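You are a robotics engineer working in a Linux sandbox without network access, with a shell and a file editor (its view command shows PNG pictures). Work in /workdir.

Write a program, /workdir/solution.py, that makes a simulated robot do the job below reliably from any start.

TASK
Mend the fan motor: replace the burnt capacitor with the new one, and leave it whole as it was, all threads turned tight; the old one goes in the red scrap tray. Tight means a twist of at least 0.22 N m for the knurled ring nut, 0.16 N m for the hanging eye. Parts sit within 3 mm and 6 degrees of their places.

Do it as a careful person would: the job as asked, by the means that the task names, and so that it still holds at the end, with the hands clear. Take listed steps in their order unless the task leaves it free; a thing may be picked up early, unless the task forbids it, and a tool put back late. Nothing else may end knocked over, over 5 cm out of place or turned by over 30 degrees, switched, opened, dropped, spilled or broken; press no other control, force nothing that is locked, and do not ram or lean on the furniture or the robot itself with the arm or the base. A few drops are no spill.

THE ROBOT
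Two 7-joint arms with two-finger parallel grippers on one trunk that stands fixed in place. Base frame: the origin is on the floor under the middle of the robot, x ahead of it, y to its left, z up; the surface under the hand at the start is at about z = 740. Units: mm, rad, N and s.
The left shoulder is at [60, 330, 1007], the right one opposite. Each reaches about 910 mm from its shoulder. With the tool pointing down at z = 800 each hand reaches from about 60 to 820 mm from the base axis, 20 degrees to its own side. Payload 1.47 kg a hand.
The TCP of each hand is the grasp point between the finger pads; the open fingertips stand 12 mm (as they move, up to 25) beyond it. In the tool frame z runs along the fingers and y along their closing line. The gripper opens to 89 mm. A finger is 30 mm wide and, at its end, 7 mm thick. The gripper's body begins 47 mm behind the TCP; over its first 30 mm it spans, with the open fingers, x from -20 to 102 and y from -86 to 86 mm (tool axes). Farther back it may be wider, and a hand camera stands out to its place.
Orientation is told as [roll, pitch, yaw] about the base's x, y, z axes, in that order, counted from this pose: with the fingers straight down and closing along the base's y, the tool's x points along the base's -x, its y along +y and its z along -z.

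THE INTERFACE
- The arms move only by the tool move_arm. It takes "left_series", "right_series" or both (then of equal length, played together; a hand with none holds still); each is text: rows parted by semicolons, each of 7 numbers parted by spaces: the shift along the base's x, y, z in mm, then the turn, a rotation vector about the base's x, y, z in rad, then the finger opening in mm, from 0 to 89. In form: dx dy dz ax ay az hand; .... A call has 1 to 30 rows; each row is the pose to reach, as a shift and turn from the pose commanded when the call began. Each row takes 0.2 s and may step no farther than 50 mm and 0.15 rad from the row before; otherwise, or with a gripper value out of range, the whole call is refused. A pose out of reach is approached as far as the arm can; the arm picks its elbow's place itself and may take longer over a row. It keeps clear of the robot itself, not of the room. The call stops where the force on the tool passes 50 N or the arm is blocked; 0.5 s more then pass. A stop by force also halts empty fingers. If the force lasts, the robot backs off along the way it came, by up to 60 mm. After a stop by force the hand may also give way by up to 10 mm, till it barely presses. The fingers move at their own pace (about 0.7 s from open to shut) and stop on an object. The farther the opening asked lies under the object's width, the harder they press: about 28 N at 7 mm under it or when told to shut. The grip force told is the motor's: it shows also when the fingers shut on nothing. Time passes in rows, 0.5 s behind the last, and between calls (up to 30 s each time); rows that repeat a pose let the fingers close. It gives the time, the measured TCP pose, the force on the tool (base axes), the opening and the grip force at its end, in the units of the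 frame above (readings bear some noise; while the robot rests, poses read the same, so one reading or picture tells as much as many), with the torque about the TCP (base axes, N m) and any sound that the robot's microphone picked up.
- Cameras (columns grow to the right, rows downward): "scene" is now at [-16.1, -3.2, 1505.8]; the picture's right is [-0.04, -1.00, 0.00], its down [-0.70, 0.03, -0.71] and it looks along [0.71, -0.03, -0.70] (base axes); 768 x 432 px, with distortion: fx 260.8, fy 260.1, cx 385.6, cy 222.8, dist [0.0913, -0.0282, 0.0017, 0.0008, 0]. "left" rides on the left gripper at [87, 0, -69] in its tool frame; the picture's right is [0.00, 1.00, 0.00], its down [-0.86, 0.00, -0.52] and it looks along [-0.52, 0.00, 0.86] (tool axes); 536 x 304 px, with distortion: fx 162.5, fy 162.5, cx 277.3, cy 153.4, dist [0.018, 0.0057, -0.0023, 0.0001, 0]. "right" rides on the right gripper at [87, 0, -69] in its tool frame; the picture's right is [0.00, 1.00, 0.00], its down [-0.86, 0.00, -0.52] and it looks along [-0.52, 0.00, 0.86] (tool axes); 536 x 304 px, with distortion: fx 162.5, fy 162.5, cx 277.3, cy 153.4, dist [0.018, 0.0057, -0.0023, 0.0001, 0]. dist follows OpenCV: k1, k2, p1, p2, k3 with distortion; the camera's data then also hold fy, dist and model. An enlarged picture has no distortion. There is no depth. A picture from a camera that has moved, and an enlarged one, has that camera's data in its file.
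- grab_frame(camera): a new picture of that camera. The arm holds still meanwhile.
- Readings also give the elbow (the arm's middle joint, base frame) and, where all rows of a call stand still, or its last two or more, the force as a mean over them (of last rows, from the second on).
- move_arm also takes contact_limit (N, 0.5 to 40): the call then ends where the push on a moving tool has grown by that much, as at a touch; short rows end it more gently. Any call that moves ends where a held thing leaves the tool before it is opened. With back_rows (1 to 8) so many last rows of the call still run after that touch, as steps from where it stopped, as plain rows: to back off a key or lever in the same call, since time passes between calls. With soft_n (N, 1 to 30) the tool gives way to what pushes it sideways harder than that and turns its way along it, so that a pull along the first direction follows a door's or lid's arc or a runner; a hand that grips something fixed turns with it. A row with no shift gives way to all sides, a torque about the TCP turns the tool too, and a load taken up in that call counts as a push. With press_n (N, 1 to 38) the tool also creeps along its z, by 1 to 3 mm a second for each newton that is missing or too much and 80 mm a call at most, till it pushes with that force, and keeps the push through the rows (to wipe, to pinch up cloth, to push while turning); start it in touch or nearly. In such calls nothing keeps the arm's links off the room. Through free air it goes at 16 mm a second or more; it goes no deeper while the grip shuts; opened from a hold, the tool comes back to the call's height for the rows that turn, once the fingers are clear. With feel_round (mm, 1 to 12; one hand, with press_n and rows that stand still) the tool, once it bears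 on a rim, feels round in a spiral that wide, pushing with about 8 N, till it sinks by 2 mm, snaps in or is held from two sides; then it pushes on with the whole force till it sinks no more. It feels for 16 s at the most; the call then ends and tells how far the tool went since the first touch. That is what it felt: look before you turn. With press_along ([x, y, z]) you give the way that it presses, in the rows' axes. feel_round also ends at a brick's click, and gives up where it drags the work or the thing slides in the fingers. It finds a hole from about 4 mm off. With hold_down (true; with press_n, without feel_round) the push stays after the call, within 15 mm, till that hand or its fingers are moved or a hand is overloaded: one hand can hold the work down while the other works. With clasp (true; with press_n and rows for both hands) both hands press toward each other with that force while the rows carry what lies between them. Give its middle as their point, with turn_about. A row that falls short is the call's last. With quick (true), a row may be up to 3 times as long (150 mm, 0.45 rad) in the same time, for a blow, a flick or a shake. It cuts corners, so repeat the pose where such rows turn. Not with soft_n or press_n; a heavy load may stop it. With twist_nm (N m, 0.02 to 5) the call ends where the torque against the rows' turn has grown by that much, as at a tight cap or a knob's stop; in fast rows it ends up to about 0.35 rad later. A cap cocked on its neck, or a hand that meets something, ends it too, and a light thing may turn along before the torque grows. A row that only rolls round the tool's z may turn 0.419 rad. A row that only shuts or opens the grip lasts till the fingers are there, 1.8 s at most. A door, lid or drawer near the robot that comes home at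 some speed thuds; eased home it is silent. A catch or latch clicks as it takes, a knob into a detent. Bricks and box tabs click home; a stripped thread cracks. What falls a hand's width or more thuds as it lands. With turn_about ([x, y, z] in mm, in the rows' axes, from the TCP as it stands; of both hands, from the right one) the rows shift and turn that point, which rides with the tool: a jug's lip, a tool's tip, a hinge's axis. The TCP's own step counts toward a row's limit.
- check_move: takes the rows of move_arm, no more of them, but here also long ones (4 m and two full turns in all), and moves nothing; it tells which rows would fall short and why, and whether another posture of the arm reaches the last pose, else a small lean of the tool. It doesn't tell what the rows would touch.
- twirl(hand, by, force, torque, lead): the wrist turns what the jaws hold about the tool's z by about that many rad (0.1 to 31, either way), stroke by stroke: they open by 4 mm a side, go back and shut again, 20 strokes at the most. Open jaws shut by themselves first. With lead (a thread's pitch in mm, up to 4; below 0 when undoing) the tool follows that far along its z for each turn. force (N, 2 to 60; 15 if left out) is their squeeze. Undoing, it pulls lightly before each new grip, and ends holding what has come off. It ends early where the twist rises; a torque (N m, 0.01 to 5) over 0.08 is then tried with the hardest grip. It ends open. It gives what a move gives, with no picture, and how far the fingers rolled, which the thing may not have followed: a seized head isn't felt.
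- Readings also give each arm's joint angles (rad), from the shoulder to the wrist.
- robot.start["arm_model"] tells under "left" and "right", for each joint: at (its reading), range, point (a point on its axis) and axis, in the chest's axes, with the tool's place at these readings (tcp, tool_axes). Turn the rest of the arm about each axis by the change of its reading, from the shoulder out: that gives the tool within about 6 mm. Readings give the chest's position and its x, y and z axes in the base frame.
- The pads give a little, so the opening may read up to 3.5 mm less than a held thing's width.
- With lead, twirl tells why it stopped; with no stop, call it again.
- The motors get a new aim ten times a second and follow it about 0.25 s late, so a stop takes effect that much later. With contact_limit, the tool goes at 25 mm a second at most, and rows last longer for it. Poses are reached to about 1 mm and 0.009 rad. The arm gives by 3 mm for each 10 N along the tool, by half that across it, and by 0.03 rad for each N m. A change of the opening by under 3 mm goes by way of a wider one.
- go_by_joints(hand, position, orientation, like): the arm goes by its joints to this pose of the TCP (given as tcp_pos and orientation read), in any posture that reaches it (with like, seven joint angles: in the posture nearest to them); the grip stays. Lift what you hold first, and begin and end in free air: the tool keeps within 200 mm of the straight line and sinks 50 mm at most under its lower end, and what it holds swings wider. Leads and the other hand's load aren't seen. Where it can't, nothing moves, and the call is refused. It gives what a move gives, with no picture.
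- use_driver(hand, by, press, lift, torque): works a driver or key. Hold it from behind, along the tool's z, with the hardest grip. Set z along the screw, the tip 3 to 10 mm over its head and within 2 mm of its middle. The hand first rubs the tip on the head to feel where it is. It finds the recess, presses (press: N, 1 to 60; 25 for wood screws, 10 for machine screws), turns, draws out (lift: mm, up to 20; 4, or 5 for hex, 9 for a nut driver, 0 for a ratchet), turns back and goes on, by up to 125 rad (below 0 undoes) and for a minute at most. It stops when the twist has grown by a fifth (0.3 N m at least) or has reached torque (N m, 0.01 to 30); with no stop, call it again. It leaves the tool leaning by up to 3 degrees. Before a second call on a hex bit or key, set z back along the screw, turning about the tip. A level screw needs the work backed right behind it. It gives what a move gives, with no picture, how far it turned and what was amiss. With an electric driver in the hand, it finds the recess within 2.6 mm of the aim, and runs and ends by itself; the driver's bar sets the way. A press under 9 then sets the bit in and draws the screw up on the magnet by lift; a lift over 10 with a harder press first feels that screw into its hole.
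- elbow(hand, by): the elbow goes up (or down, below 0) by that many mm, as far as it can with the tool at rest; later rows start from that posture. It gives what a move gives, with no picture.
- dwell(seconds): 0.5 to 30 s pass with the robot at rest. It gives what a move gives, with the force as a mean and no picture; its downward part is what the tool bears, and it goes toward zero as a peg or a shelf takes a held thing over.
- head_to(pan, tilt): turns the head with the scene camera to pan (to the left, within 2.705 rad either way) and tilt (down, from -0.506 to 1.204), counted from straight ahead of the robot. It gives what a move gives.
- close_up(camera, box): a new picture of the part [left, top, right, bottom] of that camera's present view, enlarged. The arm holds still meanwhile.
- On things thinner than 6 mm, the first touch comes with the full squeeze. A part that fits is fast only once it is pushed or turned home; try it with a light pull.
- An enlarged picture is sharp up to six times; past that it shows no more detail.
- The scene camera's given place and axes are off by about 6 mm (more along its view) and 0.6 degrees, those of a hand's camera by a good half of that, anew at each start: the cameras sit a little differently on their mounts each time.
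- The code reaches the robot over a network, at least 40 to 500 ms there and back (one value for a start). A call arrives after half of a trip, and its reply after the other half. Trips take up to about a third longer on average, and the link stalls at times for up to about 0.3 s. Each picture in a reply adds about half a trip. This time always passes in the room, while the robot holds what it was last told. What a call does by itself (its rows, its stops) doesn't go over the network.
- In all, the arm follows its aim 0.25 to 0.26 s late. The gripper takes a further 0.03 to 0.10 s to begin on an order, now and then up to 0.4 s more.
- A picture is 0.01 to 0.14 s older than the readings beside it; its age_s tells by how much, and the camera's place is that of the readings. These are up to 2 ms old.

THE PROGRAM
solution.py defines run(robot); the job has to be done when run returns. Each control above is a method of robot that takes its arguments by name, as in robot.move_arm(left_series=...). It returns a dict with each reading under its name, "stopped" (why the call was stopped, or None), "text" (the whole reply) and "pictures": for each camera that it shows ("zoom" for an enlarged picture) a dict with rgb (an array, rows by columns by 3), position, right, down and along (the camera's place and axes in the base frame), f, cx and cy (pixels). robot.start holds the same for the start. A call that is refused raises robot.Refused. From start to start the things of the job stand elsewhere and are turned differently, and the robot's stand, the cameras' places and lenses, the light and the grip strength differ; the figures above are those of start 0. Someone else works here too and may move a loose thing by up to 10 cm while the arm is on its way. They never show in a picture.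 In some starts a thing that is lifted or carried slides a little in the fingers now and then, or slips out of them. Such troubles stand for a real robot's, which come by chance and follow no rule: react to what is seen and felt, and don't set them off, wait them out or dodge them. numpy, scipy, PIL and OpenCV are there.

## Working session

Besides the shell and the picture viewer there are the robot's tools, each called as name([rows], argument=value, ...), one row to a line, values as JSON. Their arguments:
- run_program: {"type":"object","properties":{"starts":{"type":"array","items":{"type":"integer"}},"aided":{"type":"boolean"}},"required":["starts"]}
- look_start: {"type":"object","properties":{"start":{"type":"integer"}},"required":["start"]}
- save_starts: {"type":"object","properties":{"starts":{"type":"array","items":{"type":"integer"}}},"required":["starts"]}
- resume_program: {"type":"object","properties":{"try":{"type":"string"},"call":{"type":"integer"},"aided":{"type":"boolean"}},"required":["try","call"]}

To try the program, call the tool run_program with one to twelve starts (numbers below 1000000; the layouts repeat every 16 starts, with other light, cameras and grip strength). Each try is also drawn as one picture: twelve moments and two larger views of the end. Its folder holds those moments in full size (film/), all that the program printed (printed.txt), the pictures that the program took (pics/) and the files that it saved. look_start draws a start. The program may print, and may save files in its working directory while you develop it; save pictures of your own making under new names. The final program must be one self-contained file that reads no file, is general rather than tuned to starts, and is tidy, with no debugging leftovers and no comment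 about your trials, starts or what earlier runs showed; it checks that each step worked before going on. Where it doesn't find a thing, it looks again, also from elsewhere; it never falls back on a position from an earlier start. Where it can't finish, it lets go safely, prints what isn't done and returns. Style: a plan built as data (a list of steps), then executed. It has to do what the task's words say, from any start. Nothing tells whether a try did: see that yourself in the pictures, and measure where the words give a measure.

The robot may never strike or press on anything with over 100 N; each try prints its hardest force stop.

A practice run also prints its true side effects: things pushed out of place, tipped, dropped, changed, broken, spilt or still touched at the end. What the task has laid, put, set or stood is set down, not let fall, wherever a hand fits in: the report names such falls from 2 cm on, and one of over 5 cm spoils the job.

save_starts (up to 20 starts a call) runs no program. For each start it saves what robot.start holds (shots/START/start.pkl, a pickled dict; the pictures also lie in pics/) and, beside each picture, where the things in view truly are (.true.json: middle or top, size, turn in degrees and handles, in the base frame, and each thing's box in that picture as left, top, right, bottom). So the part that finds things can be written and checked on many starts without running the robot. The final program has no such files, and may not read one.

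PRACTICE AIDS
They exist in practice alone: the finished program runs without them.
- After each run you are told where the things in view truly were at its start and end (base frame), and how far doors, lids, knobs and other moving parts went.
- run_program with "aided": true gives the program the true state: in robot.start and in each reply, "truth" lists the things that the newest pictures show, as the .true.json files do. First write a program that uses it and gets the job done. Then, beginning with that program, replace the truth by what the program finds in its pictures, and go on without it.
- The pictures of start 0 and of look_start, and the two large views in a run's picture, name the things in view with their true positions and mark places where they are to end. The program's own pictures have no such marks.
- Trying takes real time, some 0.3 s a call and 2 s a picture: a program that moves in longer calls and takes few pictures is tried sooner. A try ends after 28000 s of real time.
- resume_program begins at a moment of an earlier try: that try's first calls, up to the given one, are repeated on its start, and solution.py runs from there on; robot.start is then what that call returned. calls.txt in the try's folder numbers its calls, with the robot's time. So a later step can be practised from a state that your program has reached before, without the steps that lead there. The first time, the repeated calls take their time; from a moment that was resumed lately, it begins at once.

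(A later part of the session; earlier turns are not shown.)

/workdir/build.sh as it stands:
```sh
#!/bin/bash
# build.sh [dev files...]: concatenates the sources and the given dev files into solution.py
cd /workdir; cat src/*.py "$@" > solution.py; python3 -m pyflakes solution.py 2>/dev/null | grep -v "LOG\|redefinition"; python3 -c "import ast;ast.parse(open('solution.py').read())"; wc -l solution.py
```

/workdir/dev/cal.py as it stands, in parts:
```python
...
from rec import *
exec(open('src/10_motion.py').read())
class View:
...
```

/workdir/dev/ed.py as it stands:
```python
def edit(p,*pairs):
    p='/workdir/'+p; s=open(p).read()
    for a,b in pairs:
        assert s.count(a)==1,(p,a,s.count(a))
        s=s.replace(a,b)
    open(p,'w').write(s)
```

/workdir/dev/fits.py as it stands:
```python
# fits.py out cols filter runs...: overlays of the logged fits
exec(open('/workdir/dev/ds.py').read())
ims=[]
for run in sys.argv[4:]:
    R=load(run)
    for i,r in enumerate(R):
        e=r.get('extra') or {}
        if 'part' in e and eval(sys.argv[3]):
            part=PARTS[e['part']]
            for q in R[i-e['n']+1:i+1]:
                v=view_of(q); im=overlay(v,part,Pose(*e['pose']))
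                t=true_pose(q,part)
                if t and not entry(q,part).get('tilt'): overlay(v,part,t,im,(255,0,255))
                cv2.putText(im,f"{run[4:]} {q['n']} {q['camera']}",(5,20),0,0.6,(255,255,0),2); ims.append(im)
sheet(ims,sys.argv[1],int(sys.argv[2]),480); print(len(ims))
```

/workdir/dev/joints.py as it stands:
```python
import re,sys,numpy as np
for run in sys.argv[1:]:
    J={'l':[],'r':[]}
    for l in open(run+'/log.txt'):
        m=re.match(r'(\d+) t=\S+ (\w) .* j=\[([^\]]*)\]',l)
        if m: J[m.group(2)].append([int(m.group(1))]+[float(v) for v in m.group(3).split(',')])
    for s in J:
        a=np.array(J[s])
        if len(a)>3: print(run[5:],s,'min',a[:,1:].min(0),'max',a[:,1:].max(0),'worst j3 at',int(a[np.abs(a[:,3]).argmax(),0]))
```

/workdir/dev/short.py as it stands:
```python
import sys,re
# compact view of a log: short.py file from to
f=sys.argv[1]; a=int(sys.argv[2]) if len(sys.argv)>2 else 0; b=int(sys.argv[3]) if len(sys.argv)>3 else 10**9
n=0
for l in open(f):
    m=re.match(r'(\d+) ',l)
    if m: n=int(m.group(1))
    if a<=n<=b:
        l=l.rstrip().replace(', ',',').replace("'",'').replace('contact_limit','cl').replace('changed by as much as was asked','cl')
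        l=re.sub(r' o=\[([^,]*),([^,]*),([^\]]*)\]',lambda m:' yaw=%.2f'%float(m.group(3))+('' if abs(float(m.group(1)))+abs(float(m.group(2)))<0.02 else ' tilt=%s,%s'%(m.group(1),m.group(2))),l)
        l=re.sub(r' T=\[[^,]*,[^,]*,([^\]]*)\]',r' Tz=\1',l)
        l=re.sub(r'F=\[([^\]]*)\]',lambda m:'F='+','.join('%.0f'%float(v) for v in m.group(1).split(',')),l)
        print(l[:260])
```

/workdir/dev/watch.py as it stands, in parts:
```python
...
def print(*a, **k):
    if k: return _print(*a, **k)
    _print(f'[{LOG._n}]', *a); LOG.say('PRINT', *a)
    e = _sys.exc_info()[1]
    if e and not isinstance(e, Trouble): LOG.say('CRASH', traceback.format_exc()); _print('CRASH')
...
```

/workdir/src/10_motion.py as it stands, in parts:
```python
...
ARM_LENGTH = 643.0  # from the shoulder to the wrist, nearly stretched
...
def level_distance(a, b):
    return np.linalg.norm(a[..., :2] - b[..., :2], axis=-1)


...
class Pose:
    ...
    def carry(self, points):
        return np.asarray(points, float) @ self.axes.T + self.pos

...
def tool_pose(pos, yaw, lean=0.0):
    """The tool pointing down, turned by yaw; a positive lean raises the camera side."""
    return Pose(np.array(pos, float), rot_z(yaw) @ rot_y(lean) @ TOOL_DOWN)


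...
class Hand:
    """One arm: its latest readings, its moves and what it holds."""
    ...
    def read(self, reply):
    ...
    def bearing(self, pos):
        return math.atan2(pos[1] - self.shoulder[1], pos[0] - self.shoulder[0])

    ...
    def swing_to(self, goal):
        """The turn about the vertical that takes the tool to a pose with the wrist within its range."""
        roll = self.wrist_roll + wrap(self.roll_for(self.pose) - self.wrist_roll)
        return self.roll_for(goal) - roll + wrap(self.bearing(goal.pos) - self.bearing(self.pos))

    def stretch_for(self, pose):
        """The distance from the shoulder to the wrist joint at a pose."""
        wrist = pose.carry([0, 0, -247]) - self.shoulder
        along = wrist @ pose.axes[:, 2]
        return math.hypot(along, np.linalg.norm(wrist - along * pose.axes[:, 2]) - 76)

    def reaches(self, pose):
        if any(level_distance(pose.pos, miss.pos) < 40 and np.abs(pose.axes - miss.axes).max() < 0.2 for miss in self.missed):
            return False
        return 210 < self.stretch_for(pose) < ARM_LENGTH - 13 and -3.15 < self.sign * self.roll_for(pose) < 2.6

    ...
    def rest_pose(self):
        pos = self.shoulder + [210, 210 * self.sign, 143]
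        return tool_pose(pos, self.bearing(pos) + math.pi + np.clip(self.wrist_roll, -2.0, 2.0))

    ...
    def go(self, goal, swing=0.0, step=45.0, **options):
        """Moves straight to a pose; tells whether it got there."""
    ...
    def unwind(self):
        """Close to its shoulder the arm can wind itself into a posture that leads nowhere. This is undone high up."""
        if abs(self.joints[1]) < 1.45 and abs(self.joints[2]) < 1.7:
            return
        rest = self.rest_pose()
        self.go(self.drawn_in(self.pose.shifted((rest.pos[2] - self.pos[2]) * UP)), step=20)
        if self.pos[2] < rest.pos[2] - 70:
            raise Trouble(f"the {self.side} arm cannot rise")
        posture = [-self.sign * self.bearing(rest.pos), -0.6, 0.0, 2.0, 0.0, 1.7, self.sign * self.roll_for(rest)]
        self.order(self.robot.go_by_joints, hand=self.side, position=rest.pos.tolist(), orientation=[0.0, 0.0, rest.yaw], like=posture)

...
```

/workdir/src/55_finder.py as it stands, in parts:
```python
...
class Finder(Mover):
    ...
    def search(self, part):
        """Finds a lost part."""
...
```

run_program(starts=[0,1,2,3,4,5,6,8,9,10,11,14], aided=true)

```text
start 0: the program ran to its end; ended at 932 s after 528 calls; force stops 0; side effects: none; picture: runs/032_start0/film.png
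truly, at the start (base frame, mm): canopy middle [700.0, 150.0, 840.0], turned -90.0 degrees; new capacitor middle [556.0, 76.0, 754.0], turned -96.0 degrees; knurled ring nut middle [700.0, 150.0, 884.0], turned -90.0 degrees; hanging eye middle [700.0, 150.0, 920.0], turned -90.0 degrees; fan scrap tray top [730.0, -210.0, 744.0], turned -90.0 degrees
truly, at the end (base frame, mm): canopy middle [700.0, 149.0, 840.0], turned -58.0 degrees; new capacitor middle [669.0, 150.0, 820.0], turned -91.0 degrees; knurled ring nut middle [700.0, 150.0, 884.0], turned 165.0 degrees; hanging eye middle [700.0, 150.0, 920.0], turned 95.0 degrees; burnt capacitor middle [741.0, -214.0, 758.0], turned -90.0 degrees; fan scrap tray top [730.0, -210.0, 744.0], turned -90.0 degrees
[306] Trouble: the canopy slipped out of the fingers.
[528] The fan motor is mended.

start 1: the program ran to its end; ended at 593 s after 340 calls; force stops 0; side effects: fan canopy is still touched; picture: runs/032_start1/film.png
truly, at the start (base frame, mm): canopy middle [600.0, 150.0, 840.0], turned -90.0 degrees; new capacitor middle [496.0, -126.0, 754.0], turned -133.0 degrees; knurled ring nut middle [600.0, 150.0, 884.0], turned -90.0 degrees; hanging eye middle [600.0, 150.0, 920.0], turned -90.0 degrees; fan scrap tray top [642.0, -92.0, 744.0], turned 92.0 degrees
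truly, at the end (base frame, mm): canopy middle [203.0, 284.0, 778.0], turned -30.0 degrees; new capacitor middle [569.0, 150.0, 820.0], turned -90.0 degrees; retaining clip middle [569.0, 150.0, 822.0], turned 90.0 degrees; knurled ring nut middle [420.0, 41.0, 746.0], turned 56.0 degrees; hanging eye middle [404.0, 151.0, 766.0], turned -104.0 degrees; burnt capacitor middle [656.0, -97.0, 758.0], turned -89.0 degrees; fan scrap tray top [642.0, -92.0, 744.0], turned 92.0 degrees
[164] Trouble: the canopy slipped out of the fingers.
[315] Trouble: the right hand did not get to its goal.
[319] Trouble: the right hand did not get to its goal.
[323] Trouble: the right hand did not get to its goal.
[327] Trouble: the right hand did not get to its goal.
[331] Trouble: the right hand did not get to its goal.
[335] Trouble: the right hand did not get to its goal.
[339] Trouble: the right hand did not get to its goal.
[340] Not done: put on the canopy; screw on the ring nut and tighten it; screw on the hanging eye and tighten it.

start 2: the program ran to its end; ended at 1012 s after 541 calls; force stops 0; side effects: none; picture: runs/032_start2/film.png
truly, at the start (base frame, mm): canopy middle [600.0, 50.0, 840.0], turned -90.0 degrees; new capacitor middle [685.0, -113.0, 754.0], turned -58.0 degrees; knurled ring nut middle [600.0, 50.0, 884.0], turned -90.0 degrees; hanging eye middle [600.0, 50.0, 920.0], turned -90.0 degrees; fan scrap tray top [501.0, -200.0, 744.0], turned 177.0 degrees
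truly, at the end (base frame, mm): canopy middle [600.0, 51.0, 840.0], turned 113.0 degrees; new capacitor middle [569.0, 50.0, 820.0], turned -91.0 degrees; knurled ring nut middle [600.0, 50.0, 884.0], turned -165.0 degrees; hanging eye middle [600.0, 50.0, 920.0], turned 94.0 degrees; burnt capacitor middle [501.0, -201.0, 758.0], turned -3.0 degrees; fan scrap tray top [501.0, -200.0, 744.0], turned 177.0 degrees
[306] Trouble: the canopy slipped out of the fingers.
[541] The fan motor is mended.

start 3: the program ran to its end; ended at 904 s after 509 calls; force stops 0; side effects: none; picture: runs/032_start3/film.png
truly, at the start (base frame, mm): canopy middle [700.0, 100.0, 840.0], turned -90.0 degrees; new capacitor middle [590.0, -130.0, 754.0], turned -142.0 degrees; knurled ring nut middle [700.0, 100.0, 884.0], turned -90.0 degrees; hanging eye middle [700.0, 100.0, 920.0], turned -90.0 degrees; fan scrap tray top [730.0, -260.0, 744.0], turned -90.0 degrees
truly, at the end (base frame, mm): canopy middle [701.0, 100.0, 840.0], turned -90.0 degrees; new capacitor middle [669.0, 100.0, 820.0], turned -90.0 degrees; knurled ring nut middle [700.0, 100.0, 884.0], turned 163.0 degrees; hanging eye middle [700.0, 100.0, 920.0], turned 97.0 degrees; burnt capacitor middle [738.0, -260.0, 758.0], turned -90.0 degrees; fan scrap tray top [730.0, -260.0, 744.0], turned -90.0 degrees
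[509] The fan motor is mended.

start 4: the program ran to its end; ended at 916 s after 496 calls; force stops 0; side effects: none; picture: runs/032_start4/film.png
truly, at the start (base frame, mm): canopy middle [600.0, 250.0, 840.0], turned -90.0 degrees; new capacitor middle [600.0, 50.0, 754.0], turned 164.0 degrees; knurled ring nut middle [600.0, 250.0, 884.0], turned -90.0 degrees; hanging eye middle [600.0, 250.0, 920.0], turned -90.0 degrees; fan scrap tray top [560.0, -54.0, 744.0], turned -180.0 degrees
truly, at the end (base frame, mm): canopy middle [600.0, 249.0, 840.0], turned -77.0 degrees; new capacitor middle [569.0, 250.0, 820.0], turned -90.0 degrees; knurled ring nut middle [600.0, 250.0, 884.0], turned -166.0 degrees; hanging eye middle [600.0, 250.0, 920.0], turned 95.0 degrees; burnt capacitor middle [561.0, -52.0, 758.0], turned 0.0 degrees; fan scrap tray top [560.0, -54.0, 744.0], turned -180.0 degrees
[278] Trouble: the canopy slipped out of the fingers.
[496] The fan motor is mended.

start 5: the program ran to its end; ended at 854 s after 491 calls; force stops 0; side effects: none; picture: runs/032_start5/film.png
truly, at the start (base frame, mm): canopy middle [600.0, 200.0, 840.0], turned -90.0 degrees; new capacitor middle [480.0, 43.0, 754.0], turned 42.0 degrees; knurled ring nut middle [600.0, 200.0, 884.0], turned -90.0 degrees; hanging eye middle [600.0, 200.0, 920.0], turned -90.0 degrees; fan scrap tray top [630.0, -160.0, 744.0], turned -90.0 degrees
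truly, at the end (base frame, mm): canopy middle [601.0, 200.0, 840.0], turned -90.0 degrees; new capacitor middle [569.0, 200.0, 820.0], turned -90.0 degrees; knurled ring nut middle [600.0, 200.0, 884.0], turned -164.0 degrees; hanging eye middle [600.0, 200.0, 920.0], turned -85.0 degrees; burnt capacitor middle [626.0, -142.0, 758.0], turned -180.0 degrees; fan scrap tray top [630.0, -160.0, 744.0], turned -90.0 degrees
[393] Trouble: the hanging eye slipped out of the fingers.
[491] The fan motor is mended.

start 6: the program ran to its end; ended at 942 s after 475 calls; force stops 0; side effects: none; picture: runs/032_start6/film.png
truly, at the start (base frame, mm): canopy middle [650.0, 250.0, 840.0], turned -90.0 degrees; new capacitor middle [451.0, 196.0, 754.0], turned -114.0 degrees; knurled ring nut middle [650.0, 250.0, 884.0], turned -90.0 degrees; hanging eye middle [650.0, 250.0, 920.0], turned -90.0 degrees; fan scrap tray top [654.0, 11.0, 744.0], turned -126.0 degrees
truly, at the end (base frame, mm): canopy middle [651.0, 249.0, 840.0], turned -90.0 degrees; new capacitor middle [619.0, 250.0, 820.0], turned -90.0 degrees; knurled ring nut middle [650.0, 250.0, 884.0], turned -166.0 degrees; hanging eye middle [650.0, 250.0, 920.0], turned 94.0 degrees; burnt capacitor middle [653.0, 13.0, 758.0], turned 54.0 degrees; fan scrap tray top [654.0, 11.0, 744.0], turned -126.0 degrees
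[475] The fan motor is mended.

start 8: the program ran to its end; ended at 1095 s after 614 calls; force stops 0; side effects: none; picture: runs/032_start8/film.png
truly, at the start (base frame, mm): canopy middle [600.0, 150.0, 840.0], turned -90.0 degrees; new capacitor middle [675.0, -12.0, 754.0], turned -18.0 degrees; knurled ring nut middle [600.0, 150.0, 884.0], turned -90.0 degrees; hanging eye middle [600.0, 150.0, 920.0], turned -90.0 degrees; fan scrap tray top [630.0, -210.0, 744.0], turned -90.0 degrees
truly, at the end (base frame, mm): canopy middle [600.0, 149.0, 840.0], turned -87.0 degrees; new capacitor middle [569.0, 150.0, 820.0], turned -90.0 degrees; knurled ring nut middle [600.0, 150.0, 884.0], turned -166.0 degrees; hanging eye middle [600.0, 150.0, 920.0], turned 93.0 degrees; burnt capacitor middle [641.0, -208.0, 758.0], turned -88.0 degrees; fan scrap tray top [630.0, -210.0, 744.0], turned -90.0 degrees
[174] Trouble: the canopy slipped out of the fingers.
[244] Trouble: the fingers missed the burnt capacitor.
[296] Trouble: the fingers cannot get at the burnt capacitor.
[392] Trouble: the right hand did not get to its goal.
[396] Trouble: the right hand did not get to its goal.
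[614] The fan motor is mended.

start 9: the program ran to its end; ended at 898 s after 520 calls; force stops 0; side effects: none; picture: runs/032_start9/film.png
truly, at the start (base frame, mm): canopy middle [650.0, 200.0, 840.0], turned -90.0 degrees; new capacitor middle [703.0, -18.0, 754.0], turned -9.0 degrees; knurled ring nut middle [650.0, 200.0, 884.0], turned -90.0 degrees; hanging eye middle [650.0, 200.0, 920.0], turned -90.0 degrees; fan scrap tray top [680.0, -160.0, 744.0], turned -90.0 degrees
truly, at the end (base frame, mm): canopy middle [650.0, 199.0, 840.0], turned -90.0 degrees; new capacitor middle [619.0, 200.0, 820.0], turned -91.0 degrees; knurled ring nut middle [650.0, 200.0, 884.0], turned -151.0 degrees; hanging eye middle [650.0, 200.0, 920.0], turned 96.0 degrees; burnt capacitor middle [689.0, -162.0, 758.0], turned -90.0 degrees; fan scrap tray top [680.0, -160.0, 744.0], turned -90.0 degrees
[192] Trouble: the clip slipped out of the fingers.
[520] The fan motor is mended.

start 10: the program ran to its end; ended at 874 s after 516 calls; force stops 0; side effects: none; picture: runs/032_start10/film.png
truly, at the start (base frame, mm): canopy middle [700.0, 300.0, 840.0], turned -90.0 degrees; new capacitor middle [583.0, 229.0, 754.0], turned -73.0 degrees; knurled ring nut middle [700.0, 300.0, 884.0], turned -90.0 degrees; hanging eye middle [700.0, 300.0, 920.0], turned -90.0 degrees; fan scrap tray top [569.0, 72.0, 744.0], turned 140.0 degrees
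truly, at the end (base frame, mm): canopy middle [701.0, 299.0, 840.0], turned 88.0 degrees; new capacitor middle [669.0, 300.0, 820.0], turned -90.0 degrees; knurled ring nut middle [700.0, 300.0, 884.0], turned -168.0 degrees; hanging eye middle [700.0, 300.0, 920.0], turned 92.0 degrees; burnt capacitor middle [571.0, 72.0, 758.0], turned -40.0 degrees; fan scrap tray top [569.0, 72.0, 744.0], turned 140.0 degrees
[170] Trouble: the canopy slipped out of the fingers.
[516] The fan motor is mended.

start 11: the program ran to its end; ended at 853 s after 476 calls; force stops 0; side effects: none; picture: runs/032_start11/film.png
truly, at the start (base frame, mm): canopy middle [600.0, 250.0, 840.0], turned -90.0 degrees; new capacitor middle [464.0, 359.0, 754.0], turned 61.0 degrees; knurled ring nut middle [600.0, 250.0, 884.0], turned -90.0 degrees; hanging eye middle [600.0, 250.0, 920.0], turned -90.0 degrees; fan scrap tray top [630.0, -110.0, 744.0], turned -90.0 degrees
truly, at the end (base frame, mm): canopy middle [601.0, 249.0, 840.0], turned -90.0 degrees; new capacitor middle [569.0, 250.0, 820.0], turned -90.0 degrees; knurled ring nut middle [600.0, 250.0, 884.0], turned -166.0 degrees; hanging eye middle [600.0, 250.0, 920.0], turned 92.0 degrees; burnt capacitor middle [640.0, -107.0, 758.0], turned -89.0 degrees; fan scrap tray top [630.0, -110.0, 744.0], turned -90.0 degrees
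[476] The fan motor is mended.

start 14: the program ran to its end; ended at 1237 s after 622 calls; force stops 0; side effects: none; picture: runs/032_start14/film.png
truly, at the start (base frame, mm): canopy middle [650.0, 200.0, 840.0], turned -90.0 degrees; new capacitor middle [749.0, 51.0, 754.0], turned -28.0 degrees; knurled ring nut middle [650.0, 200.0, 884.0], turned -90.0 degrees; hanging eye middle [650.0, 200.0, 920.0], turned -90.0 degrees; fan scrap tray top [680.0, -160.0, 744.0], turned -90.0 degrees
truly, at the end (base frame, mm): canopy middle [650.0, 199.0, 840.0], turned -44.0 degrees; new capacitor middle [619.0, 200.0, 820.0], turned -89.0 degrees; knurled ring nut middle [650.0, 200.0, 884.0], turned 127.0 degrees; hanging eye middle [650.0, 200.0, 920.0], turned 94.0 degrees; burnt capacitor middle [684.0, -163.0, 758.0], turned -90.0 degrees; fan scrap tray top [680.0, -160.0, 744.0], turned -90.0 degrees
[158] Trouble: the ring nut slipped out of the fingers.
[188] Trouble: the ring nut slipped out of the fingers.
[341] Trouble: the canopy slipped out of the fingers.
[372] Trouble: the canopy slipped out of the fingers.
[421] Trouble: the canopy slipped out of the fingers.
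[622] The fan motor is mended.
```

```bash
cd /workdir; python3 dev/digest.py runs/032_start{0,1,2,4,8,10,14} | cut -c1-200; for k in 0 2 4 10 14; do echo == $k; grep -A400 "INJECT" runs/032_start$k/log.txt | grep "#.*canopy" | head -7 | cut -c1-190; done; python3 dev/joints.py runs/032*
```

```text
== 032_start0
   227 FIT scrap tray 1 views [738.8,-209.7,740.2] tilt 0 score 1.66 o 0.61 f 0.70 GOOD ERR [8.8,0.3,0.2] yaw -0
   233 FIT scrap tray 1 views [741.5,-202.4,740.2] tilt 0 score 2.47 o 0.83 f 0.72 GOOD ERR [11.5,7.6,0.2] yaw 0
   305 INJECT canopy at [-29.  66. 187.]
   528 The fan motor is mended.
== 032_start1
   163 INJECT canopy at [-66.  36. 186.]
   239 FIT scrap tray 1 views [650.4,-94.5,740.1] tilt 0 score 0.91 o 0.59 f 0.55 GOOD ERR [8.4,-2.5,0.1] yaw -1
   315 Trouble: the right hand did not get to its goal.
   340 Not done: put on the canopy; screw on the ring nut and tighten it; screw on the hanging eye and tighte
== 032_start2
   305 INJECT canopy at [-39.  21. 188.]
   541 The fan motor is mended.
== 032_start4
   278 NATURAL Trouble: the canopy slipped out of the fingers.
   496 The fan motor is mended.
== 032_start8
   173 INJECT canopy at [-49.  21. 184.]
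   236 FIT burnt capacitor 1 views [410.8,48.8,740.2] tilt 0 score 0.97 o 0.72 f 0.63 GOOD ERR [24.8,-11.2,0.2] yaw 1 true tilt 0 at [386.0,60.0,754.0]
   244 Trouble: the fingers missed the burnt capacitor.
   296 FIT burnt capacitor 2 views [502.6,61.6,747.3] tilt 84 score 0.73 o 0.44 f 0.70 GOOD 
   296 Trouble: the fingers cannot get at the burnt capacitor.
   320 FIT scrap tray 1 views [640.8,-211.2,740.2] tilt 0 score 1.67 o 0.54 f 0.73 GOOD ERR [10.8,-1.2,0.2] yaw 1
   392 Trouble: the right hand did not get to its goal.
   614 The fan motor is mended.
== 032_start10
   169 INJECT canopy at [-33.   2. 183.]
   516 The fan motor is mended.
== 032_start14
   158 NATURAL Trouble: the ring nut slipped out of the fingers.
   341 NATURAL Trouble: the canopy slipped out of the fingers.
   371 INJECT canopy at [-32.   7. 187.]
   622 The fan motor is mended.
== 0
   # INJECT canopy at [-29.  66. 187.]
   # PRINT Trouble: the canopy slipped out of the fingers.
   # TOP canopy -inf snapped False
   # FIT canopy 2 views [675.8, 145.5, 802.2] tilt 0 levels [740.0, 753.0, 802.0] score 0.59 o 0.22 f 0.77 BAD ERR [175.8, -460.5, 62.2] yaw -5 true tilt 0 at [500.0, 606.0, 778.0] cpu 3.3
   # SIGHT canopy [[657.0, 171.0, 847.0]] ilt 0 at [500.0, 606.0, 778.0]
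   # FIT canopy 2 views [676.4, 140.4, 802.2] tilt 0 levels [740.0, 753.0, 802.0] score 0.44 o 0.21 f 0.82 BAD ERR [176.4, -465.6, 62.2] yaw 0 true tilt 0 at [500.0, 606.0, 778.0] cpu 1.9
   # SIGHT canopy [[497.0, 594.0, 778.0], [636.0, 136.0, 847.0], [689.0, -200.0, 804.0]] ilt 0 at [500.0, 606.0, 778.0]
== 2
   # INJECT canopy at [-39.  21. 188.]
   # PRINT Trouble: the canopy slipped out of the fingers.
   # TOP canopy 31.6 snapped False
   # FIT canopy 2 views [579.4, 35.0, 802.1] tilt 0 levels [740.0, 802.0] score 0.71 o 0.30 f 0.97 BAD ERR [13.4, -20.0, -30.9] yaw 3 true tilt 44 at [566.0, 55.0, 871.0] cpu 1.1
   # TOP canopy 31.5 snapped False
   # PICK canopy left tool [-3.4, 0.0, 87.9] lean 0.60 width 39.5 tipping 0.79
   # SET canopy [372.0, 184.0, 740.1] yaw -2.22
== 4
== 10
   # INJECT canopy at [-33.   2. 183.]
   # PRINT Trouble: the canopy slipped out of the fingers.
   # TOP canopy 31.7 snapped False
   # FIT canopy 2 views [678.5, 282.4, 802.1] tilt 0 levels [740.0, 802.0] score 0.63 o 0.23 f 0.99 BAD ERR [12.5, -13.6, -30.9] yaw 1 true tilt 44 at [666.0, 296.0, 871.0] cpu 1.4
   # TOP canopy 31.7 snapped False
   # PICK canopy left tool [-3.4, -0.0, 87.9] lean 0.60 width 39.5 tipping 0.79
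   # SET canopy [484.0, 456.0, 740.1] yaw 2.19
== 14
   # INJECT canopy at [-32.   7. 187.]
   # PRINT Trouble: the canopy slipped out of the fingers.
   # TOP canopy 31.6 snapped False
   # FIT canopy 2 views [627.6, 183.4, 801.9] tilt 0 levels [740.0, 802.0] score 0.68 o 0.26 f 0.99 BAD ERR [11.6, -14.6, -31.1] yaw 5 true tilt 44 at [616.0, 198.0, 871.0] cpu 1.1
   # TOP canopy 31.8 snapped False
   # PICK canopy left tool [-3.4, 0.0, 87.9] lean 0.60 width 39.5 tipping 0.79
   # SET canopy [420.0, 56.0, 739.9] yaw -2.55
032_start0 l min [-1.16 -0.85 -0.63  0.82 -0.79  0.57 -2.77] max [0.61 0.98 1.1  2.26 0.35 1.86 2.59] worst j3 at 356
032_start0 r min [-0.21 -0.68 -0.48  1.02 -0.3   0.5  -1.62] max [0.4  0.94 0.17 2.01 0.02 1.75 0.43] worst j3 at 2
032_start1 l min [-2.03 -1.06 -0.59  0.58 -0.6   0.44 -2.83] max [0.82 0.97 2.31 2.89 0.67 1.98 2.66] worst j3 at 249
032_start1 r min [-0.7  -0.69 -0.5   1.11 -0.52  0.69 -1.61] max [0.39 0.84 0.9  2.39 0.36 1.76 0.87] worst j3 at 313
032_start10 l min [-1.   -1.03 -0.75  1.05 -0.72  0.17 -3.06] max [0.73 0.86 0.96 2.35 0.49 2.02 2.59] worst j3 at 251
032_start11 l min [-0.73 -0.94 -0.81  0.92 -0.56  0.48 -3.  ] max [0.85 0.87 1.03 2.67 0.35 1.93 2.69] worst j3 at 336
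032_start11 r min [-0.3  -0.68 -0.48  1.22 -0.3   0.64 -1.62] max [ 0.34  0.75  0.35  2.08 -0.1   1.74  0.63] worst j3 at 2
032_start14 l min [-1.67 -0.76 -0.65  0.85 -0.59  0.12 -3.07] max [0.73 1.06 1.92 2.63 0.38 1.79 2.61] worst j3 at 400
032_start14 r min [-0.31 -0.68 -0.47  1.02 -0.29  0.7  -1.63] max [ 0.36  0.86  0.31  2.01 -0.08  1.74  0.53] worst j3 at 2
032_start2 l min [-2.28 -0.86 -0.61  0.62 -1.53  0.58 -2.6 ] max [0.99 1.07 2.3  2.68 0.78 1.99 2.61] worst j3 at 348
032_start2 r min [-0.21 -0.84 -0.64  1.76 -0.48  0.34 -2.12] max [ 0.68  0.71 -0.1   2.78  0.98  1.86 -0.6 ] worst j3 at 2
032_start3 l min [-1.94 -1.27 -0.64  0.53 -0.67  0.59 -2.68] max [0.74 0.98 1.98 2.38 0.81 1.95 2.62] worst j3 at 231
032_start3 r min [ 0.07 -0.86 -0.63  0.88 -0.48  0.47 -1.39] max [0.84 0.99 0.02 2.01 0.5  1.87 0.38] worst j3 at 2
032_start4 l min [-1.8  -0.63 -0.73  1.1  -0.88  0.44 -2.97] max [0.78 0.8  2.3  2.7  0.3  1.71 2.69] worst j3 at 14
032_start5 l min [-1.48 -0.91 -0.72  1.03 -0.8   0.41 -2.89] max [0.86 0.89 2.38 2.74 1.2  1.91 2.88] worst j3 at 248
032_start5 r min [ 0.05 -0.7  -0.5   1.38 -0.32  0.66 -1.62] max [0.5  0.66 0.24 2.03 0.18 1.76 2.2 ] worst j3 at 215
032_start6 l min [-0.3  -0.83 -0.73  0.88 -0.47  0.41 -2.94] max [0.7  0.94 0.53 2.78 0.42 1.85 2.62] worst j3 at 100
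032_start8 l min [-2.62 -1.06 -0.59  0.88 -0.9   0.46 -2.81] max [0.81 1.16 2.49 2.86 0.69 1.9  2.66] worst j3 at 388
032_start8 r min [-0.62 -0.68 -0.5   1.35 -0.6   0.66 -1.98] max [0.85 0.88 0.8  2.38 0.28 1.76 0.77] worst j3 at 397
032_start9 l min [-0.55 -0.84 -0.67  0.96 -1.47  0.49 -2.86] max [0.97 1.08 0.67 2.57 0.39 1.87 2.74] worst j3 at 107
032_start9 r min [-0.26 -0.66 -0.47  0.96 -0.28  0.85 -1.65] max [ 0.41  0.88  0.2   2.01 -0.04  1.74  0.52] worst j3 at 2
```

```bash
cd /workdir && python3 dev/short.py runs/032_start1/log.txt 305 322 | cut -c1-330; echo; python3 dev/short.py runs/032_start8/log.txt 384 404 | cut -c1-330
```

```text
305 t=547.0 l [1: 3.83 -1.52 12 0.002 -0.012 -0 66] p=[569.3,149.1,878.2] yaw=-0.00 F=-0,-1,0 Tz=-0.01 op=66.0 j=[-0.06,0.36,0.45,1.88,-0.18,0.95,-2.68] j7=-2.68
306 t=548.2 l [1: 0 0 0 0 0 0 8] p=[569.5,149.3,878.4] yaw=-0.00 F=0,-0,0 Tz=0.03 op=8.3 j=[-0.06,0.36,0.45,1.88,-0.18,0.95,-2.68] j7=-2.68
307 t=550.5 l [10: -0 -0 -24 0 0 0 8]{cl: 4.0} p=[569.4,148.7,862.7] yaw=-0.00 F=0,-0,0 Tz=-0.01 op=8.3 j=[-0.06,0.39,0.44,1.89,-0.2,0.91,-2.67] j7=-2.67 STOP row 9 cl; the c
308 t=552.9 l [6: 0 0 0 0 0 0 8]{press_n: 18.0} p=[571.3,148.0,861.9] yaw=-0.01 F=-4,2,14 Tz=-0.01 op=0.0 j=[-0.06,0.39,0.44,1.9,-0.21,0.9,-2.66] j7=-2.66
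309 t=554.0 l [2: 0 0 20 0 0 0 8] p=[569.2,148.0,867.0] yaw=-0.00 F=0,-0,0 Tz=0.02 op=8.0 j=[-0.06,0.38,0.44,1.89,-0.2,0.92,-2.66] j7=-2.67 STOP row 2 the held thing left the tool; the commande
   # TOP clip -1.2 snapped True
   # ===== mount canopy
310 t=555.5 l [2: 0 0 86.1 0 0 0 8] p=[567.5,150.5,950.2] yaw=-0.01 F=-1,0,-1 Tz=0.03 op=8.0 j=[-0.09,0.27,0.48,1.78,-0.13,1.12,-2.71] j7=-2.71
311 t=558.9 l [14: -298 390 200 0.0039 -0.0027 1.93 8] p=[272.5,537.0,1151.0] yaw=1.93 F=0,0,0 Tz=0.0 op=8.0 j=[-0.7,-0.56,-0.04,2.02,-0.02,1.68,-1.96] j7=-1.96
312 t=563.6 r [20: -68.1 517 -155 0.0006 -0.0038 2.77 89] p=[201.7,-21.8,994.2] yaw=-1.71 F=-0,0,-0 Tz=0.01 op=88.5 j=[0.36,-0.6,0.65,2.39,0.36,1.27,-0.63] j7=-0.63
313 t=565.5 r [12: -40 309 -93 -0.0006 0.0024 1.66 89] p=[185.5,110.3,953.8] yaw=-1.00 F=-0,0,0 Tz=0.03 op=88.5 j=[0.39,-0.04,0.9,2.11,0.03,1.06,-0.87] j7=-0.87
314 t=566.3 r [7: -23.8 177 -52.6 0.0016 0.0027 0.951 89] p=[185.9,109.9,953.8] yaw=-1.00 F=-0,0,-1 Tz=0.02 op=88.5 j=[0.39,-0.04,0.89,2.11,0.03,1.06,-0.87] j7=-0.87
315 t=567.1 r [7: -24.2 177 -52.6 -0.0008 0.0028 0.955 89] p=[185.9,109.9,953.8] yaw=-1.00 F=0,0,0 Tz=-0.01 op=88.5 j=[0.39,-0.04,0.89,2.11,0.03,1.06,-0.87] j7=-0.87
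   # PRINT Trouble: the right hand did not get to its goal.
316 t=568.3 r [16: 35.1 174 -52.6 0.0034 0.0009 -2.19 89] p=[185.8,110.8,953.7] yaw=-1.00 F=-1,-0,-0 Tz=-0.02 op=88.5 j=[0.39,-0.04,0.9,2.1,0.03,1.06,-0.87] j7=-0.87
317 t=569.1 r [16: 35.2 173 -52.5 0.0021 -0.0012 -2.19 89] p=[185.9,110.9,953.8] yaw=-1.00 F=0,-0,1 Tz=0.03 op=88.5 j=[0.39,-0.04,0.9,2.1,0.03,1.06,-0.87] j7=-0.87
318 t=570.0 r [16: 35.1 173 -52.6 0.0034 0.0009 -2.19 89] p=[185.9,110.9,953.8] yaw=-1.00 F=-0,-0,-1 Tz=0.01 op=88.5 j=[0.39,-0.04,0.9,2.1,0.03,1.06,-0.87] j7=-0.87
319 t=570.8 r [16: 35.1 173 -52.6 0.0034 0.0009 -2.19 89] p=[185.9,110.9,953.8] yaw=-1.00 F=1,-1,0 Tz=-0.01 op=88.5 j=[0.39,-0.04,0.9,2.1,0.03,1.06,-0.87] j7=-0.87
   # PRINT Trouble: the right hand did not get to its goal.
320 t=571.9 r [9: -23.6 168 -52.6 -0.0011 0.0028 1.22 89] p=[185.9,110.9,953.8] yaw=-1.00 F=-0,0,-1 Tz=-0.01 op=88.5 j=[0.39,-0.04,0.9,2.1,0.03,1.06,-0.87] j7=-0.87
321 t=572.7 r [9: -23.6 168 -52.6 -0.0011 0.0028 1.22 89] p=[185.9,110.9,953.8] yaw=-1.00 F=-0,0,-1 Tz=0.04 op=88.5 j=[0.39,-0.04,0.9,2.1,0.03,1.06,-0.87] j7=-0.87
322 t=573.5 r [9: -23.6 168 -52.6 -0.0011 0.0028 1.22 89] p=[185.9,110.9,953.8] yaw=-1.00 F=0,0,0 Tz=0.04 op=88.5 j=[0.39,-0.04,0.9,2.1,0.03,1.06,-0.87] j7=-0.87

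384 t=710.0 l [10: -0 -0 -24 0 0 0 8]{cl: 4.0} p=[569.0,149.2,862.8] yaw=0.00 F=-0,0,1 Tz=0.01 op=8.3 j=[-0.61,0.68,1.13,1.86,-0.7,1.08,-2.34] j7=-2.34 STOP row 9 cl; the c
385 t=711.9 l [6: 0 0 0 0 0 0 8]{press_n: 18.0} p=[569.8,146.7,861.5] yaw=-0.00 F=-3,2,16 Tz=0.02 op=8.8 j=[-0.6,0.68,1.13,1.86,-0.71,1.07,-2.33] j7=-2.33
386 t=712.9 l [2: 0 0 20 0 0 0 8] p=[567.1,148.5,872.7] yaw=0.00 F=-1,0,0 Tz=-0.01 op=7.9 j=[-0.62,0.66,1.15,1.86,-0.69,1.09,-2.34] j7=-2.34
   # TOP clip -1.7 snapped True
   # ===== mount canopy
387 t=714.3 l [2: 0 0 80.5 0 0 0 8] p=[567.6,149.8,953.6] yaw=-0.00 F=-0,-0,1 Tz=0.02 op=7.9 j=[-0.67,0.56,1.25,1.75,-0.56,1.25,-2.42] j7=-2.42
388 t=718.5 l [14: -298 390 196 -0.0033 -0.0006 1.93 8] p=[271.9,538.4,1150.0] yaw=1.92 F=-0,0,0 Tz=0.0 op=7.9 j=[-2.62,0.9,2.49,1.97,-0.52,1.9,-1.33] j7=-1.33
389 t=723.2 r [20: -55.6 520 -154 -0.0146 -0.0101 2.79 89] p=[214.3,-21.5,994.9] yaw=-1.45 F=-0,-0,0 Tz=-0.03 op=88.6 j=[0.44,-0.53,0.56,2.38,0.28,1.24,-0.85] j7=-0.85
390 t=726.0 r [13: -32.2 311 -93.3 -0.0038 0.0123 1.67 89] p=[190.4,234.5,916.1] yaw=-0.08 F=0,0,-0 Tz=-0.01 op=88.6 j=[0.73,0.53,0.76,1.64,-0.39,1.14,-1.48] j7=-1.48
391 t=726.8 r [3: -8.33 55 -14.5 0.0014 -0.0049 0.299 89] p=[190.7,234.1,915.8] yaw=-0.08 F=-1,0,-1 Tz=-0.02 op=88.6 j=[0.73,0.52,0.76,1.64,-0.39,1.14,-1.48] j7=-1.48
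392 t=727.6 r [3: -8.63 55.4 -14.2 0.0013 -0.0039 0.301 89] p=[190.7,234.1,915.8] yaw=-0.08 F=-0,-1,-1 Tz=0.01 op=88.6 j=[0.73,0.52,0.76,1.64,-0.39,1.14,-1.48] j7=-1.48
   # PRINT Trouble: the right hand did not get to its goal.
393 t=728.9 r [20: 47.4 64.7 -13.6 -0.0056 -0.0021 -2.71 89] p=[190.7,234.1,915.8] yaw=-0.08 F=0,-0,-0 Tz=-0.03 op=88.6 j=[0.73,0.52,0.76,1.64,-0.39,1.14,-1.48] j7=-1.48
394 t=729.7 r [20: 47.4 64.7 -13.6 -0.0056 -0.0021 -2.71 89] p=[190.7,234.1,915.8] yaw=-0.08 F=-0,0,0 Tz=-0.01 op=88.6 j=[0.73,0.52,0.76,1.64,-0.39,1.14,-1.48] j7=-1.48
395 t=730.5 r [20: 47.4 64.7 -13.6 -0.0056 -0.0021 -2.71 89] p=[190.7,234.1,915.8] yaw=-0.08 F=-0,-0,1 Tz=-0.03 op=88.6 j=[0.73,0.52,0.76,1.64,-0.39,1.14,-1.48] j7=-1.48
396 t=731.4 r [20: 47.4 64.7 -13.6 -0.0056 -0.0021 -2.71 89] p=[190.7,234.1,915.8] yaw=-0.08 F=-0,0,-0 Tz=0.01 op=88.6 j=[0.73,0.52,0.76,1.64,-0.39,1.14,-1.48] j7=-1.48
   # PRINT Trouble: the right hand did not get to its goal.
397 t=733.4 r [5: -6.01 48.1 -14.2 0.0018 -0.0038 0.562 89] p=[184.8,281.9,902.3] yaw=0.49 F=1,-0,1 Tz=0.03 op=88.6 j=[0.82,0.74,0.8,1.4,-0.53,1.23,-1.97] j7=-1.97
398 close_up  {camera: right,box: [160,86,381,212]}
   # FIT canopy 1 views [208.8,294.6,740.2] tilt 0 levels [740.0] score 1.39 o 0.67 f 0.97 GOOD ERR [-0.2,-1.4,0.2] yaw 5 true tilt 0 at [209.0,296.0,778.0] cpu 0.3
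   # PICK canopy right tool [0.0,0.0,88.2] lean 0.00 width 39.5 tipping 0.00
399 t=735.4 r [2: 24 12.7 -49.1 0 0 -0.0065 75.5] p=[209.0,293.7,853.4] yaw=0.48 F=-1,0,0 Tz=-0.04 op=76.0 j=[0.84,0.84,0.74,1.35,-0.58,1.18,-1.98] j7=-1.98
400 t=737.0 r [5: -0.181 0.949 -25 0.0032 -0.0017 0.0055 75.5]{cl: 8} p=[208.1,296.2,827.4] yaw=0.49 F=-1,1,0 Tz=0.01 op=76.0 j=[0.85,0.88,0.73,1.37,-0.6,1.12,-1.97] j7=-1.97
401 t=738.0 r [1: 0.576 -1.24 0.818 -0.0035 -0.0019 -0.0028 75.5] p=[208.5,295.0,828.4] yaw=0.48 F=0,-0,1 Tz=-0.02 op=76.0 j=[0.85,0.87,0.73,1.37,-0.6,1.12,-1.96] j7=-1.96
402 t=739.7 r [1: 0 0 0 0 0 0 0] p=[208.5,294.8,828.4] yaw=0.48 F=0,-0,1 Tz=0.04 op=39.5 j=[0.85,0.87,0.73,1.37,-0.6,1.12,-1.96] j7=-1.97
403 t=741.0 r [3: 0 0 22 0 0 0 0] p=[210.1,294.3,849.3] yaw=0.48 F=0,1,-1 Tz=-0.03 op=39.5 j=[0.84,0.84,0.74,1.36,-0.58,1.16,-1.98] j7=-1.98
   # SET canopy [324.0,232.0,740.2] yaw -0.30
404 t=742.6 r [4: 114 -62.2 4.1 0.0002 -0.001 -0.524 0] p=[323.0,229.4,852.5] yaw=-0.04 F=0,-1,-1 Tz=-0.05 op=39.5 j=[0.64,0.72,0.66,1.5,-0.48,1.09,-1.69] j7=-1.69
```

```bash
cd /workdir && cat > /tmp/t_near.py <<'EOF'

def run(robot):
    import re
    hands = Hand(robot, "left"), Hand(robot, "right")
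    for h in hands:
        h.go(h.rest_pose(), h.swing_to(h.rest_pose()))
    seen = set()
    for h in hands:
        mid = tool_pose([420, 200 if h.side == 'left' else 100, 960], h.bearing([420, 200 if h.side == 'left' else 100]) + math.pi)
        h.go(mid, h.swing_to(mid))
        for roll in (0.0, 1.2, -1.2):
            print(h.side, 'roll', roll)
            for x in (300, 260, 220, 180):
                line = ''
                for y in (450, 390, 330, 270, 210, 150, 90, 0):
                    g = tool_pose([x, y, 800], h.bearing([x, y]) + math.pi + roll)
                    sw = h.swing_to(g)
                    rows = [[420 - h.pos[0], y - h.pos[1], 0, 0, 0, sw / 2], [x - h.pos[0], y - h.pos[1], 900 - h.pos[2], 0, 0, sw], [*(g.pos - h.pos), 0, 0, sw]]
                    t = robot.check_move(**{h.side + '_series': '; '.join(' '.join(f'{v:.3f}' for v in r) + ' 70' for r in rows)})['text']
                    ok = 'every row' in t
                    key = re.sub(r'[-\d.]+', '#', t)
                    if key not in seen:
                        seen.add(key); open('why.txt', 'a').write(f'{h.side} {x} {y} {roll}: {t}\n')
                    m = re.search(r'row (\d)', t)
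                    line += f" {'ok' if ok else ('J' if 'joint' in t.split(';')[0] else 'S') + (m.group(1) if m else '?')}{'+' if h.reaches(g) else '-'}"
                print(x, line)
        h.go(h.rest_pose(), h.swing_to(h.rest_pose()))
EOF
./build.sh /tmp/t_near.py
```

```text
1632 solution.py
```

run_program(starts=[1], aided=true)

```text
start 1: the program ran to its end; ended at 42 s after 198 calls; force stops 0; side effects: none; picture: runs/033_start1/film.png
truly, at the start (base frame, mm): canopy middle [600.0, 150.0, 840.0], turned -90.0 degrees; new capacitor middle [496.0, -126.0, 754.0], turned -133.0 degrees; knurled ring nut middle [600.0, 150.0, 884.0], turned -90.0 degrees; hanging eye middle [600.0, 150.0, 920.0], turned -90.0 degrees; fan scrap tray top [642.0, -92.0, 744.0], turned 92.0 degrees
truly, at the end (base frame, mm): canopy middle [600.0, 150.0, 840.0], turned -90.0 degrees; new capacitor middle [496.0, -126.0, 754.0], turned -133.0 degrees; knurled ring nut middle [600.0, 150.0, 884.0], turned -90.0 degrees; hanging eye middle [600.0, 150.0, 920.0], turned -90.0 degrees; fan scrap tray top [642.0, -92.0, 744.0], turned 92.0 degrees
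left roll 0.0
300  ok- ok- ok- ok- ok- ok+ ok+ ok+
260  ok- ok- ok- ok- ok- ok- ok+ ok+
220  ok- ok- J3- ok- ok- ok- ok+ ok+
180  ok- J3- S2- J3- ok- ok- ok- ok+
left roll 1.2
300  ok- ok- ok- ok- ok- ok+ ok+ ok+
260  ok- ok- ok- ok- ok- ok- ok+ ok+
220  ok- ok- J3- ok- ok- ok- ok+ ok+
180  ok- S2- S2- S2- ok- ok- ok- ok+
left roll -1.2
300  ok- ok- ok- ok- ok- ok+ ok+ ok+
260  ok- ok- ok- ok- ok- ok- ok+ ok+
220  ok- ok- J3- ok- ok- ok- ok+ ok+
180  ok- S2- S2- S2- ok- ok- ok- ok+
right roll 0.0
300  S1- S1- S1+ S1+ ok+ ok+ ok+ ok+
260  S1- S1- S1+ S1+ ok+ ok+ ok+ ok+
220  S1- S1- S1+ S1+ ok+ ok+ ok+ ok+
180  S1- S1- S1+ S1+ S2+ ok+ ok+ ok+
right roll 1.2
300  S1- S1- S1+ S1+ ok+ ok+ ok+ ok+
260  S1- S1- S1+ S1+ ok+ ok+ ok+ ok+
220  S1- S1- S1+ S1+ ok+ ok+ ok+ ok+
180  S1- S1- S1+ S1+ S2+ S2+ ok+ ok+
right roll -1.2
300  S1- S1- S1+ S1+ ok+ ok+ ok+ ok+
260  S1- S1- S1+ S1+ ok+ ok+ ok+ ok+
220  S1- S1- S1+ S1+ ok+ ok+ ok+ ok+
180  S1- S1- S1+ S1+ ok+ ok+ ok+ ok+
```

```bash
cd /workdir && cut -c1-420 $(ls -d runs/033*)/why.txt | head -24
```

```text
left 300 450 0.0: every row is in reach
left 220 330 0.0: left hand would fall short: row 3 (row 3: joint 2, 4 at its end (1 is at the shoulder); short by 9.0 mm and 0.0 rad; another posture of the arm reaches the last pose)
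left 180 330 0.0: left hand would fall short: row 2, 3 (row 2: the arm would meet the robot's body; short by 9.0 mm and 0.0 rad; no clear posture reaches the last pose from here; it does with the tool turned by [-0.192, 0.192, 0.0] rad about the base axes)
left 180 330 1.2: left hand would fall short: row 2, 3 (row 2: the arm would meet the robot's body; short by 22.0 mm and 0.07 rad; no clear posture reaches the last pose from here)
right 300 450 0.0: right hand would fall short: row 1, 2, 3 (row 1: the arm is stretched; short by 189.0 mm and 0.105 rad; no clear posture reaches the last pose from here)
right 300 390 0.0: right hand would fall short: row 1, 2, 3 (row 1: the arm is stretched; short by 130.0 mm and 0.087 rad; no clear posture reaches the last pose from here; it does with the tool turned by [0.489, -0.157, 0.0] rad about the base axes)
right 300 330 0.0: right hand would fall short: row 1, 2 (row 1: the arm is stretched; short by 70.0 mm and 0.052 rad; another posture of the arm reaches the last pose)
right 300 270 0.0: right hand would fall short: row 1 (row 1: the arm is stretched; short by 9.0 mm and 0.0 rad; another posture of the arm reaches the last pose)
right 180 210 0.0: right hand would fall short: row 2 (row 2: the arm would meet the other arm; short by 28.0 mm and 0.035 rad; another posture of the arm reaches the last pose)
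right 180 210 1.2: right hand would fall short: row 2, 3 (row 2: the arm would meet the other arm; short by 43.0 mm and 0.157 rad; another posture of the arm reaches the last pose)
right 180 270 -1.2: right hand would fall short: row 1, 2, 3 (row 1: the arm is stretched; short by 9.0 mm and 0.017 rad; another posture of the arm reaches the last pose)
```

```bash
cd /workdir && cat > /tmp/e.py <<'EOF'
exec(open('/workdir/dev/ed.py').read())
edit('src/10_motion.py',
('''        return 210 < self.stretch_for(pose) < ARM_LENGTH - 13 and''','''        body = pose.carry([0, 0, -60])
        if level_distance(body, self.shoulder) < 175 or level_distance(body, self.shoulder * [1, -1, 1]) < 290:
            return False
        least = 100 if pose.axes[2, 2] < -0.99 else 210
        return least < self.stretch_for(pose) < ARM_LENGTH - 13 and'''),
('''        if abs(self.joints[1]) < 1.45 and abs(self.joints[2]) < 1.7:
''','''        pitch, swivel = self.joints[1:3]
        if abs(swivel) < 1.7 and abs(math.sin(pitch) * math.sin(swivel)) < 0.75:
'''))
EOF
python3 /tmp/e.py; python3 dev/short.py runs/032_start8/log.txt 230 325 | grep "#\|STOP" | sed 's/ j=\[[^]]*\]//' | cut -c1-210; OMP_NUM_THREADS=1 python3 dev/fits.py /tmp/a.png 4 "e['part']=='burnt capacitor' and r['n']<300" 032_start8
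```

```text
231 t=408.4 l [13: -0 -0 -31.9 0 0 0 0]{cl: 4.0} p=[422.3,40.7,775.2] yaw=0.52 F=0,-0,1 Tz=0.0 op=38.0 j7=-1.75 STOP row 12 cl; the
   # FIT burnt capacitor 1 views [410.8,48.8,740.2] tilt 0 levels [740.0] score 0.97 o 0.72 f 0.63 GOOD ERR [24.8,-11.2,0.2] yaw 1 true tilt 0 at [386.0,60.0,754.0] cpu 0.9
   # PICK burnt capacitor right tool [0.0,0.0,35.0] lean 0.00 width 38 tipping 0.00
   # PRINT Trouble: the fingers missed the burnt capacitor.
   # FIT burnt capacitor 2 views [338.3,85.4,740.2] tilt 0 levels [740.0] score 0.54 o 0.44 f 0.90 GOOD ERR [-1.7,0.4,0.2] yaw 0 true tilt 0 at [340.0,85.0,754.0] cpu 3.7
   # FIT burnt capacitor 2 views [345.9,71.4,740.2] tilt 0 levels [740.0] score -0.29 o 0.34 f 0.39 BAD ERR [5.9,-13.6,0.2] yaw 1 true tilt 0 at [340.0,85.0,754.0] cpu 3.6
   # SIGHT burnt capacitor [[520.0,59.0,778.0],[614.0,44.0,787.0],[500.0,132.0,804.0]] tilt 0 at [340.0,85.0,754.0]
   # FIT burnt capacitor 2 views [529.9,50.4,753.2] tilt 0 levels [740.0,753.0,774.0] score 0.81 o 0.42 f 0.74 BAD  cpu 4.9
   # FIT burnt capacitor 2 views [636.1,52.5,748.2] tilt 0 levels [740.0,748.0,753.0,802.0] score 1.16 o 0.38 f 0.98 BAD  cpu 5.7
   # FIT burnt capacitor 2 views [516.6,77.6,752.9] tilt 2 levels [740.0,753.0,802.0] score 0.00 o 0.14 f 0.59 BAD  cpu 4.9
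   # SIGHT burnt capacitor [[512.0,64.0,776.0],[505.0,211.0,783.0],[490.0,134.0,787.0]] tilt 0 at [340.0,85.0,754.0]
   # FIT burnt capacitor 2 views [529.7,238.3,747.4] tilt 91 levels [740.0,753.0,802.0] score 0.33 o 0.40 f 0.58 BAD  cpu 5.1
   # SIGHT burnt capacitor [[519.0,224.0,786.0],[518.0,79.0,790.0],[510.0,148.0,814.0]] tilt 0 at [340.0,85.0,754.0]
   # FIT burnt capacitor 2 views [501.5,240.3,745.3] tilt 88 levels [740.0,753.0,802.0] score 0.34 o 0.45 f 0.55 BAD  cpu 4.7
   # FIT burnt capacitor 2 views [502.6,61.6,747.3] tilt 84 levels [740.0,753.0,802.0] score 0.73 o 0.44 f 0.70 GOOD  cpu 3.7
   # PRINT Trouble: the fingers cannot get at the burnt capacitor.
   # FIT burnt capacitor 2 views [561.1,49.6,740.2] tilt 0 levels [740.0,753.0,774.0] score 0.96 o 0.34 f 0.77 BAD  cpu 5.2
   # SIGHT burnt capacitor [[337.0,87.0,754.0],[532.0,68.0,793.0],[623.0,61.0,811.0],[599.0,128.0,828.0]] tilt 0 at [340.0,85.0,754.0]
   # FIT burnt capacitor 2 views [338.8,84.4,740.2] tilt 0 levels [740.0] score 0.74 o 0.64 f 0.57 GOOD ERR [-1.2,-0.6,0.2] yaw 0 true tilt 0 at [340.0,85.0,754.0] cpu 2.9
   # FIT burnt capacitor 1 views [340.1,86.4,740.2] tilt 0 levels [740.0] score 1.11 o 0.70 f 0.69 GOOD ERR [0.1,1.4,0.2] yaw 1 true tilt 0 at [340.0,85.0,754.0] cpu 0.7
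   # PICK burnt capacitor right tool [0.0,0.0,35.0] lean 0.00 width 38 tipping 0.00
   # FIT scrap tray 1 views [640.8,-211.2,740.2] tilt 0 levels [740.0] score 1.67 o 0.54 f 0.73 GOOD ERR [10.8,-1.2,0.2] yaw 1 cpu 1.3
   # SET burnt capacitor [640.9,-211.2,744.3] yaw 0.03
322 t=602.0 r [15: -0 -0 -36.3 0 0 0 0]{cl: 4.0} p=[641.6,-207.7,778.7] yaw=-3.11 F=0,-0,0 Tz=0.04 op=38.1 j7=0.35 STOP row 14 (right hand): changed by as much as was a
17
```

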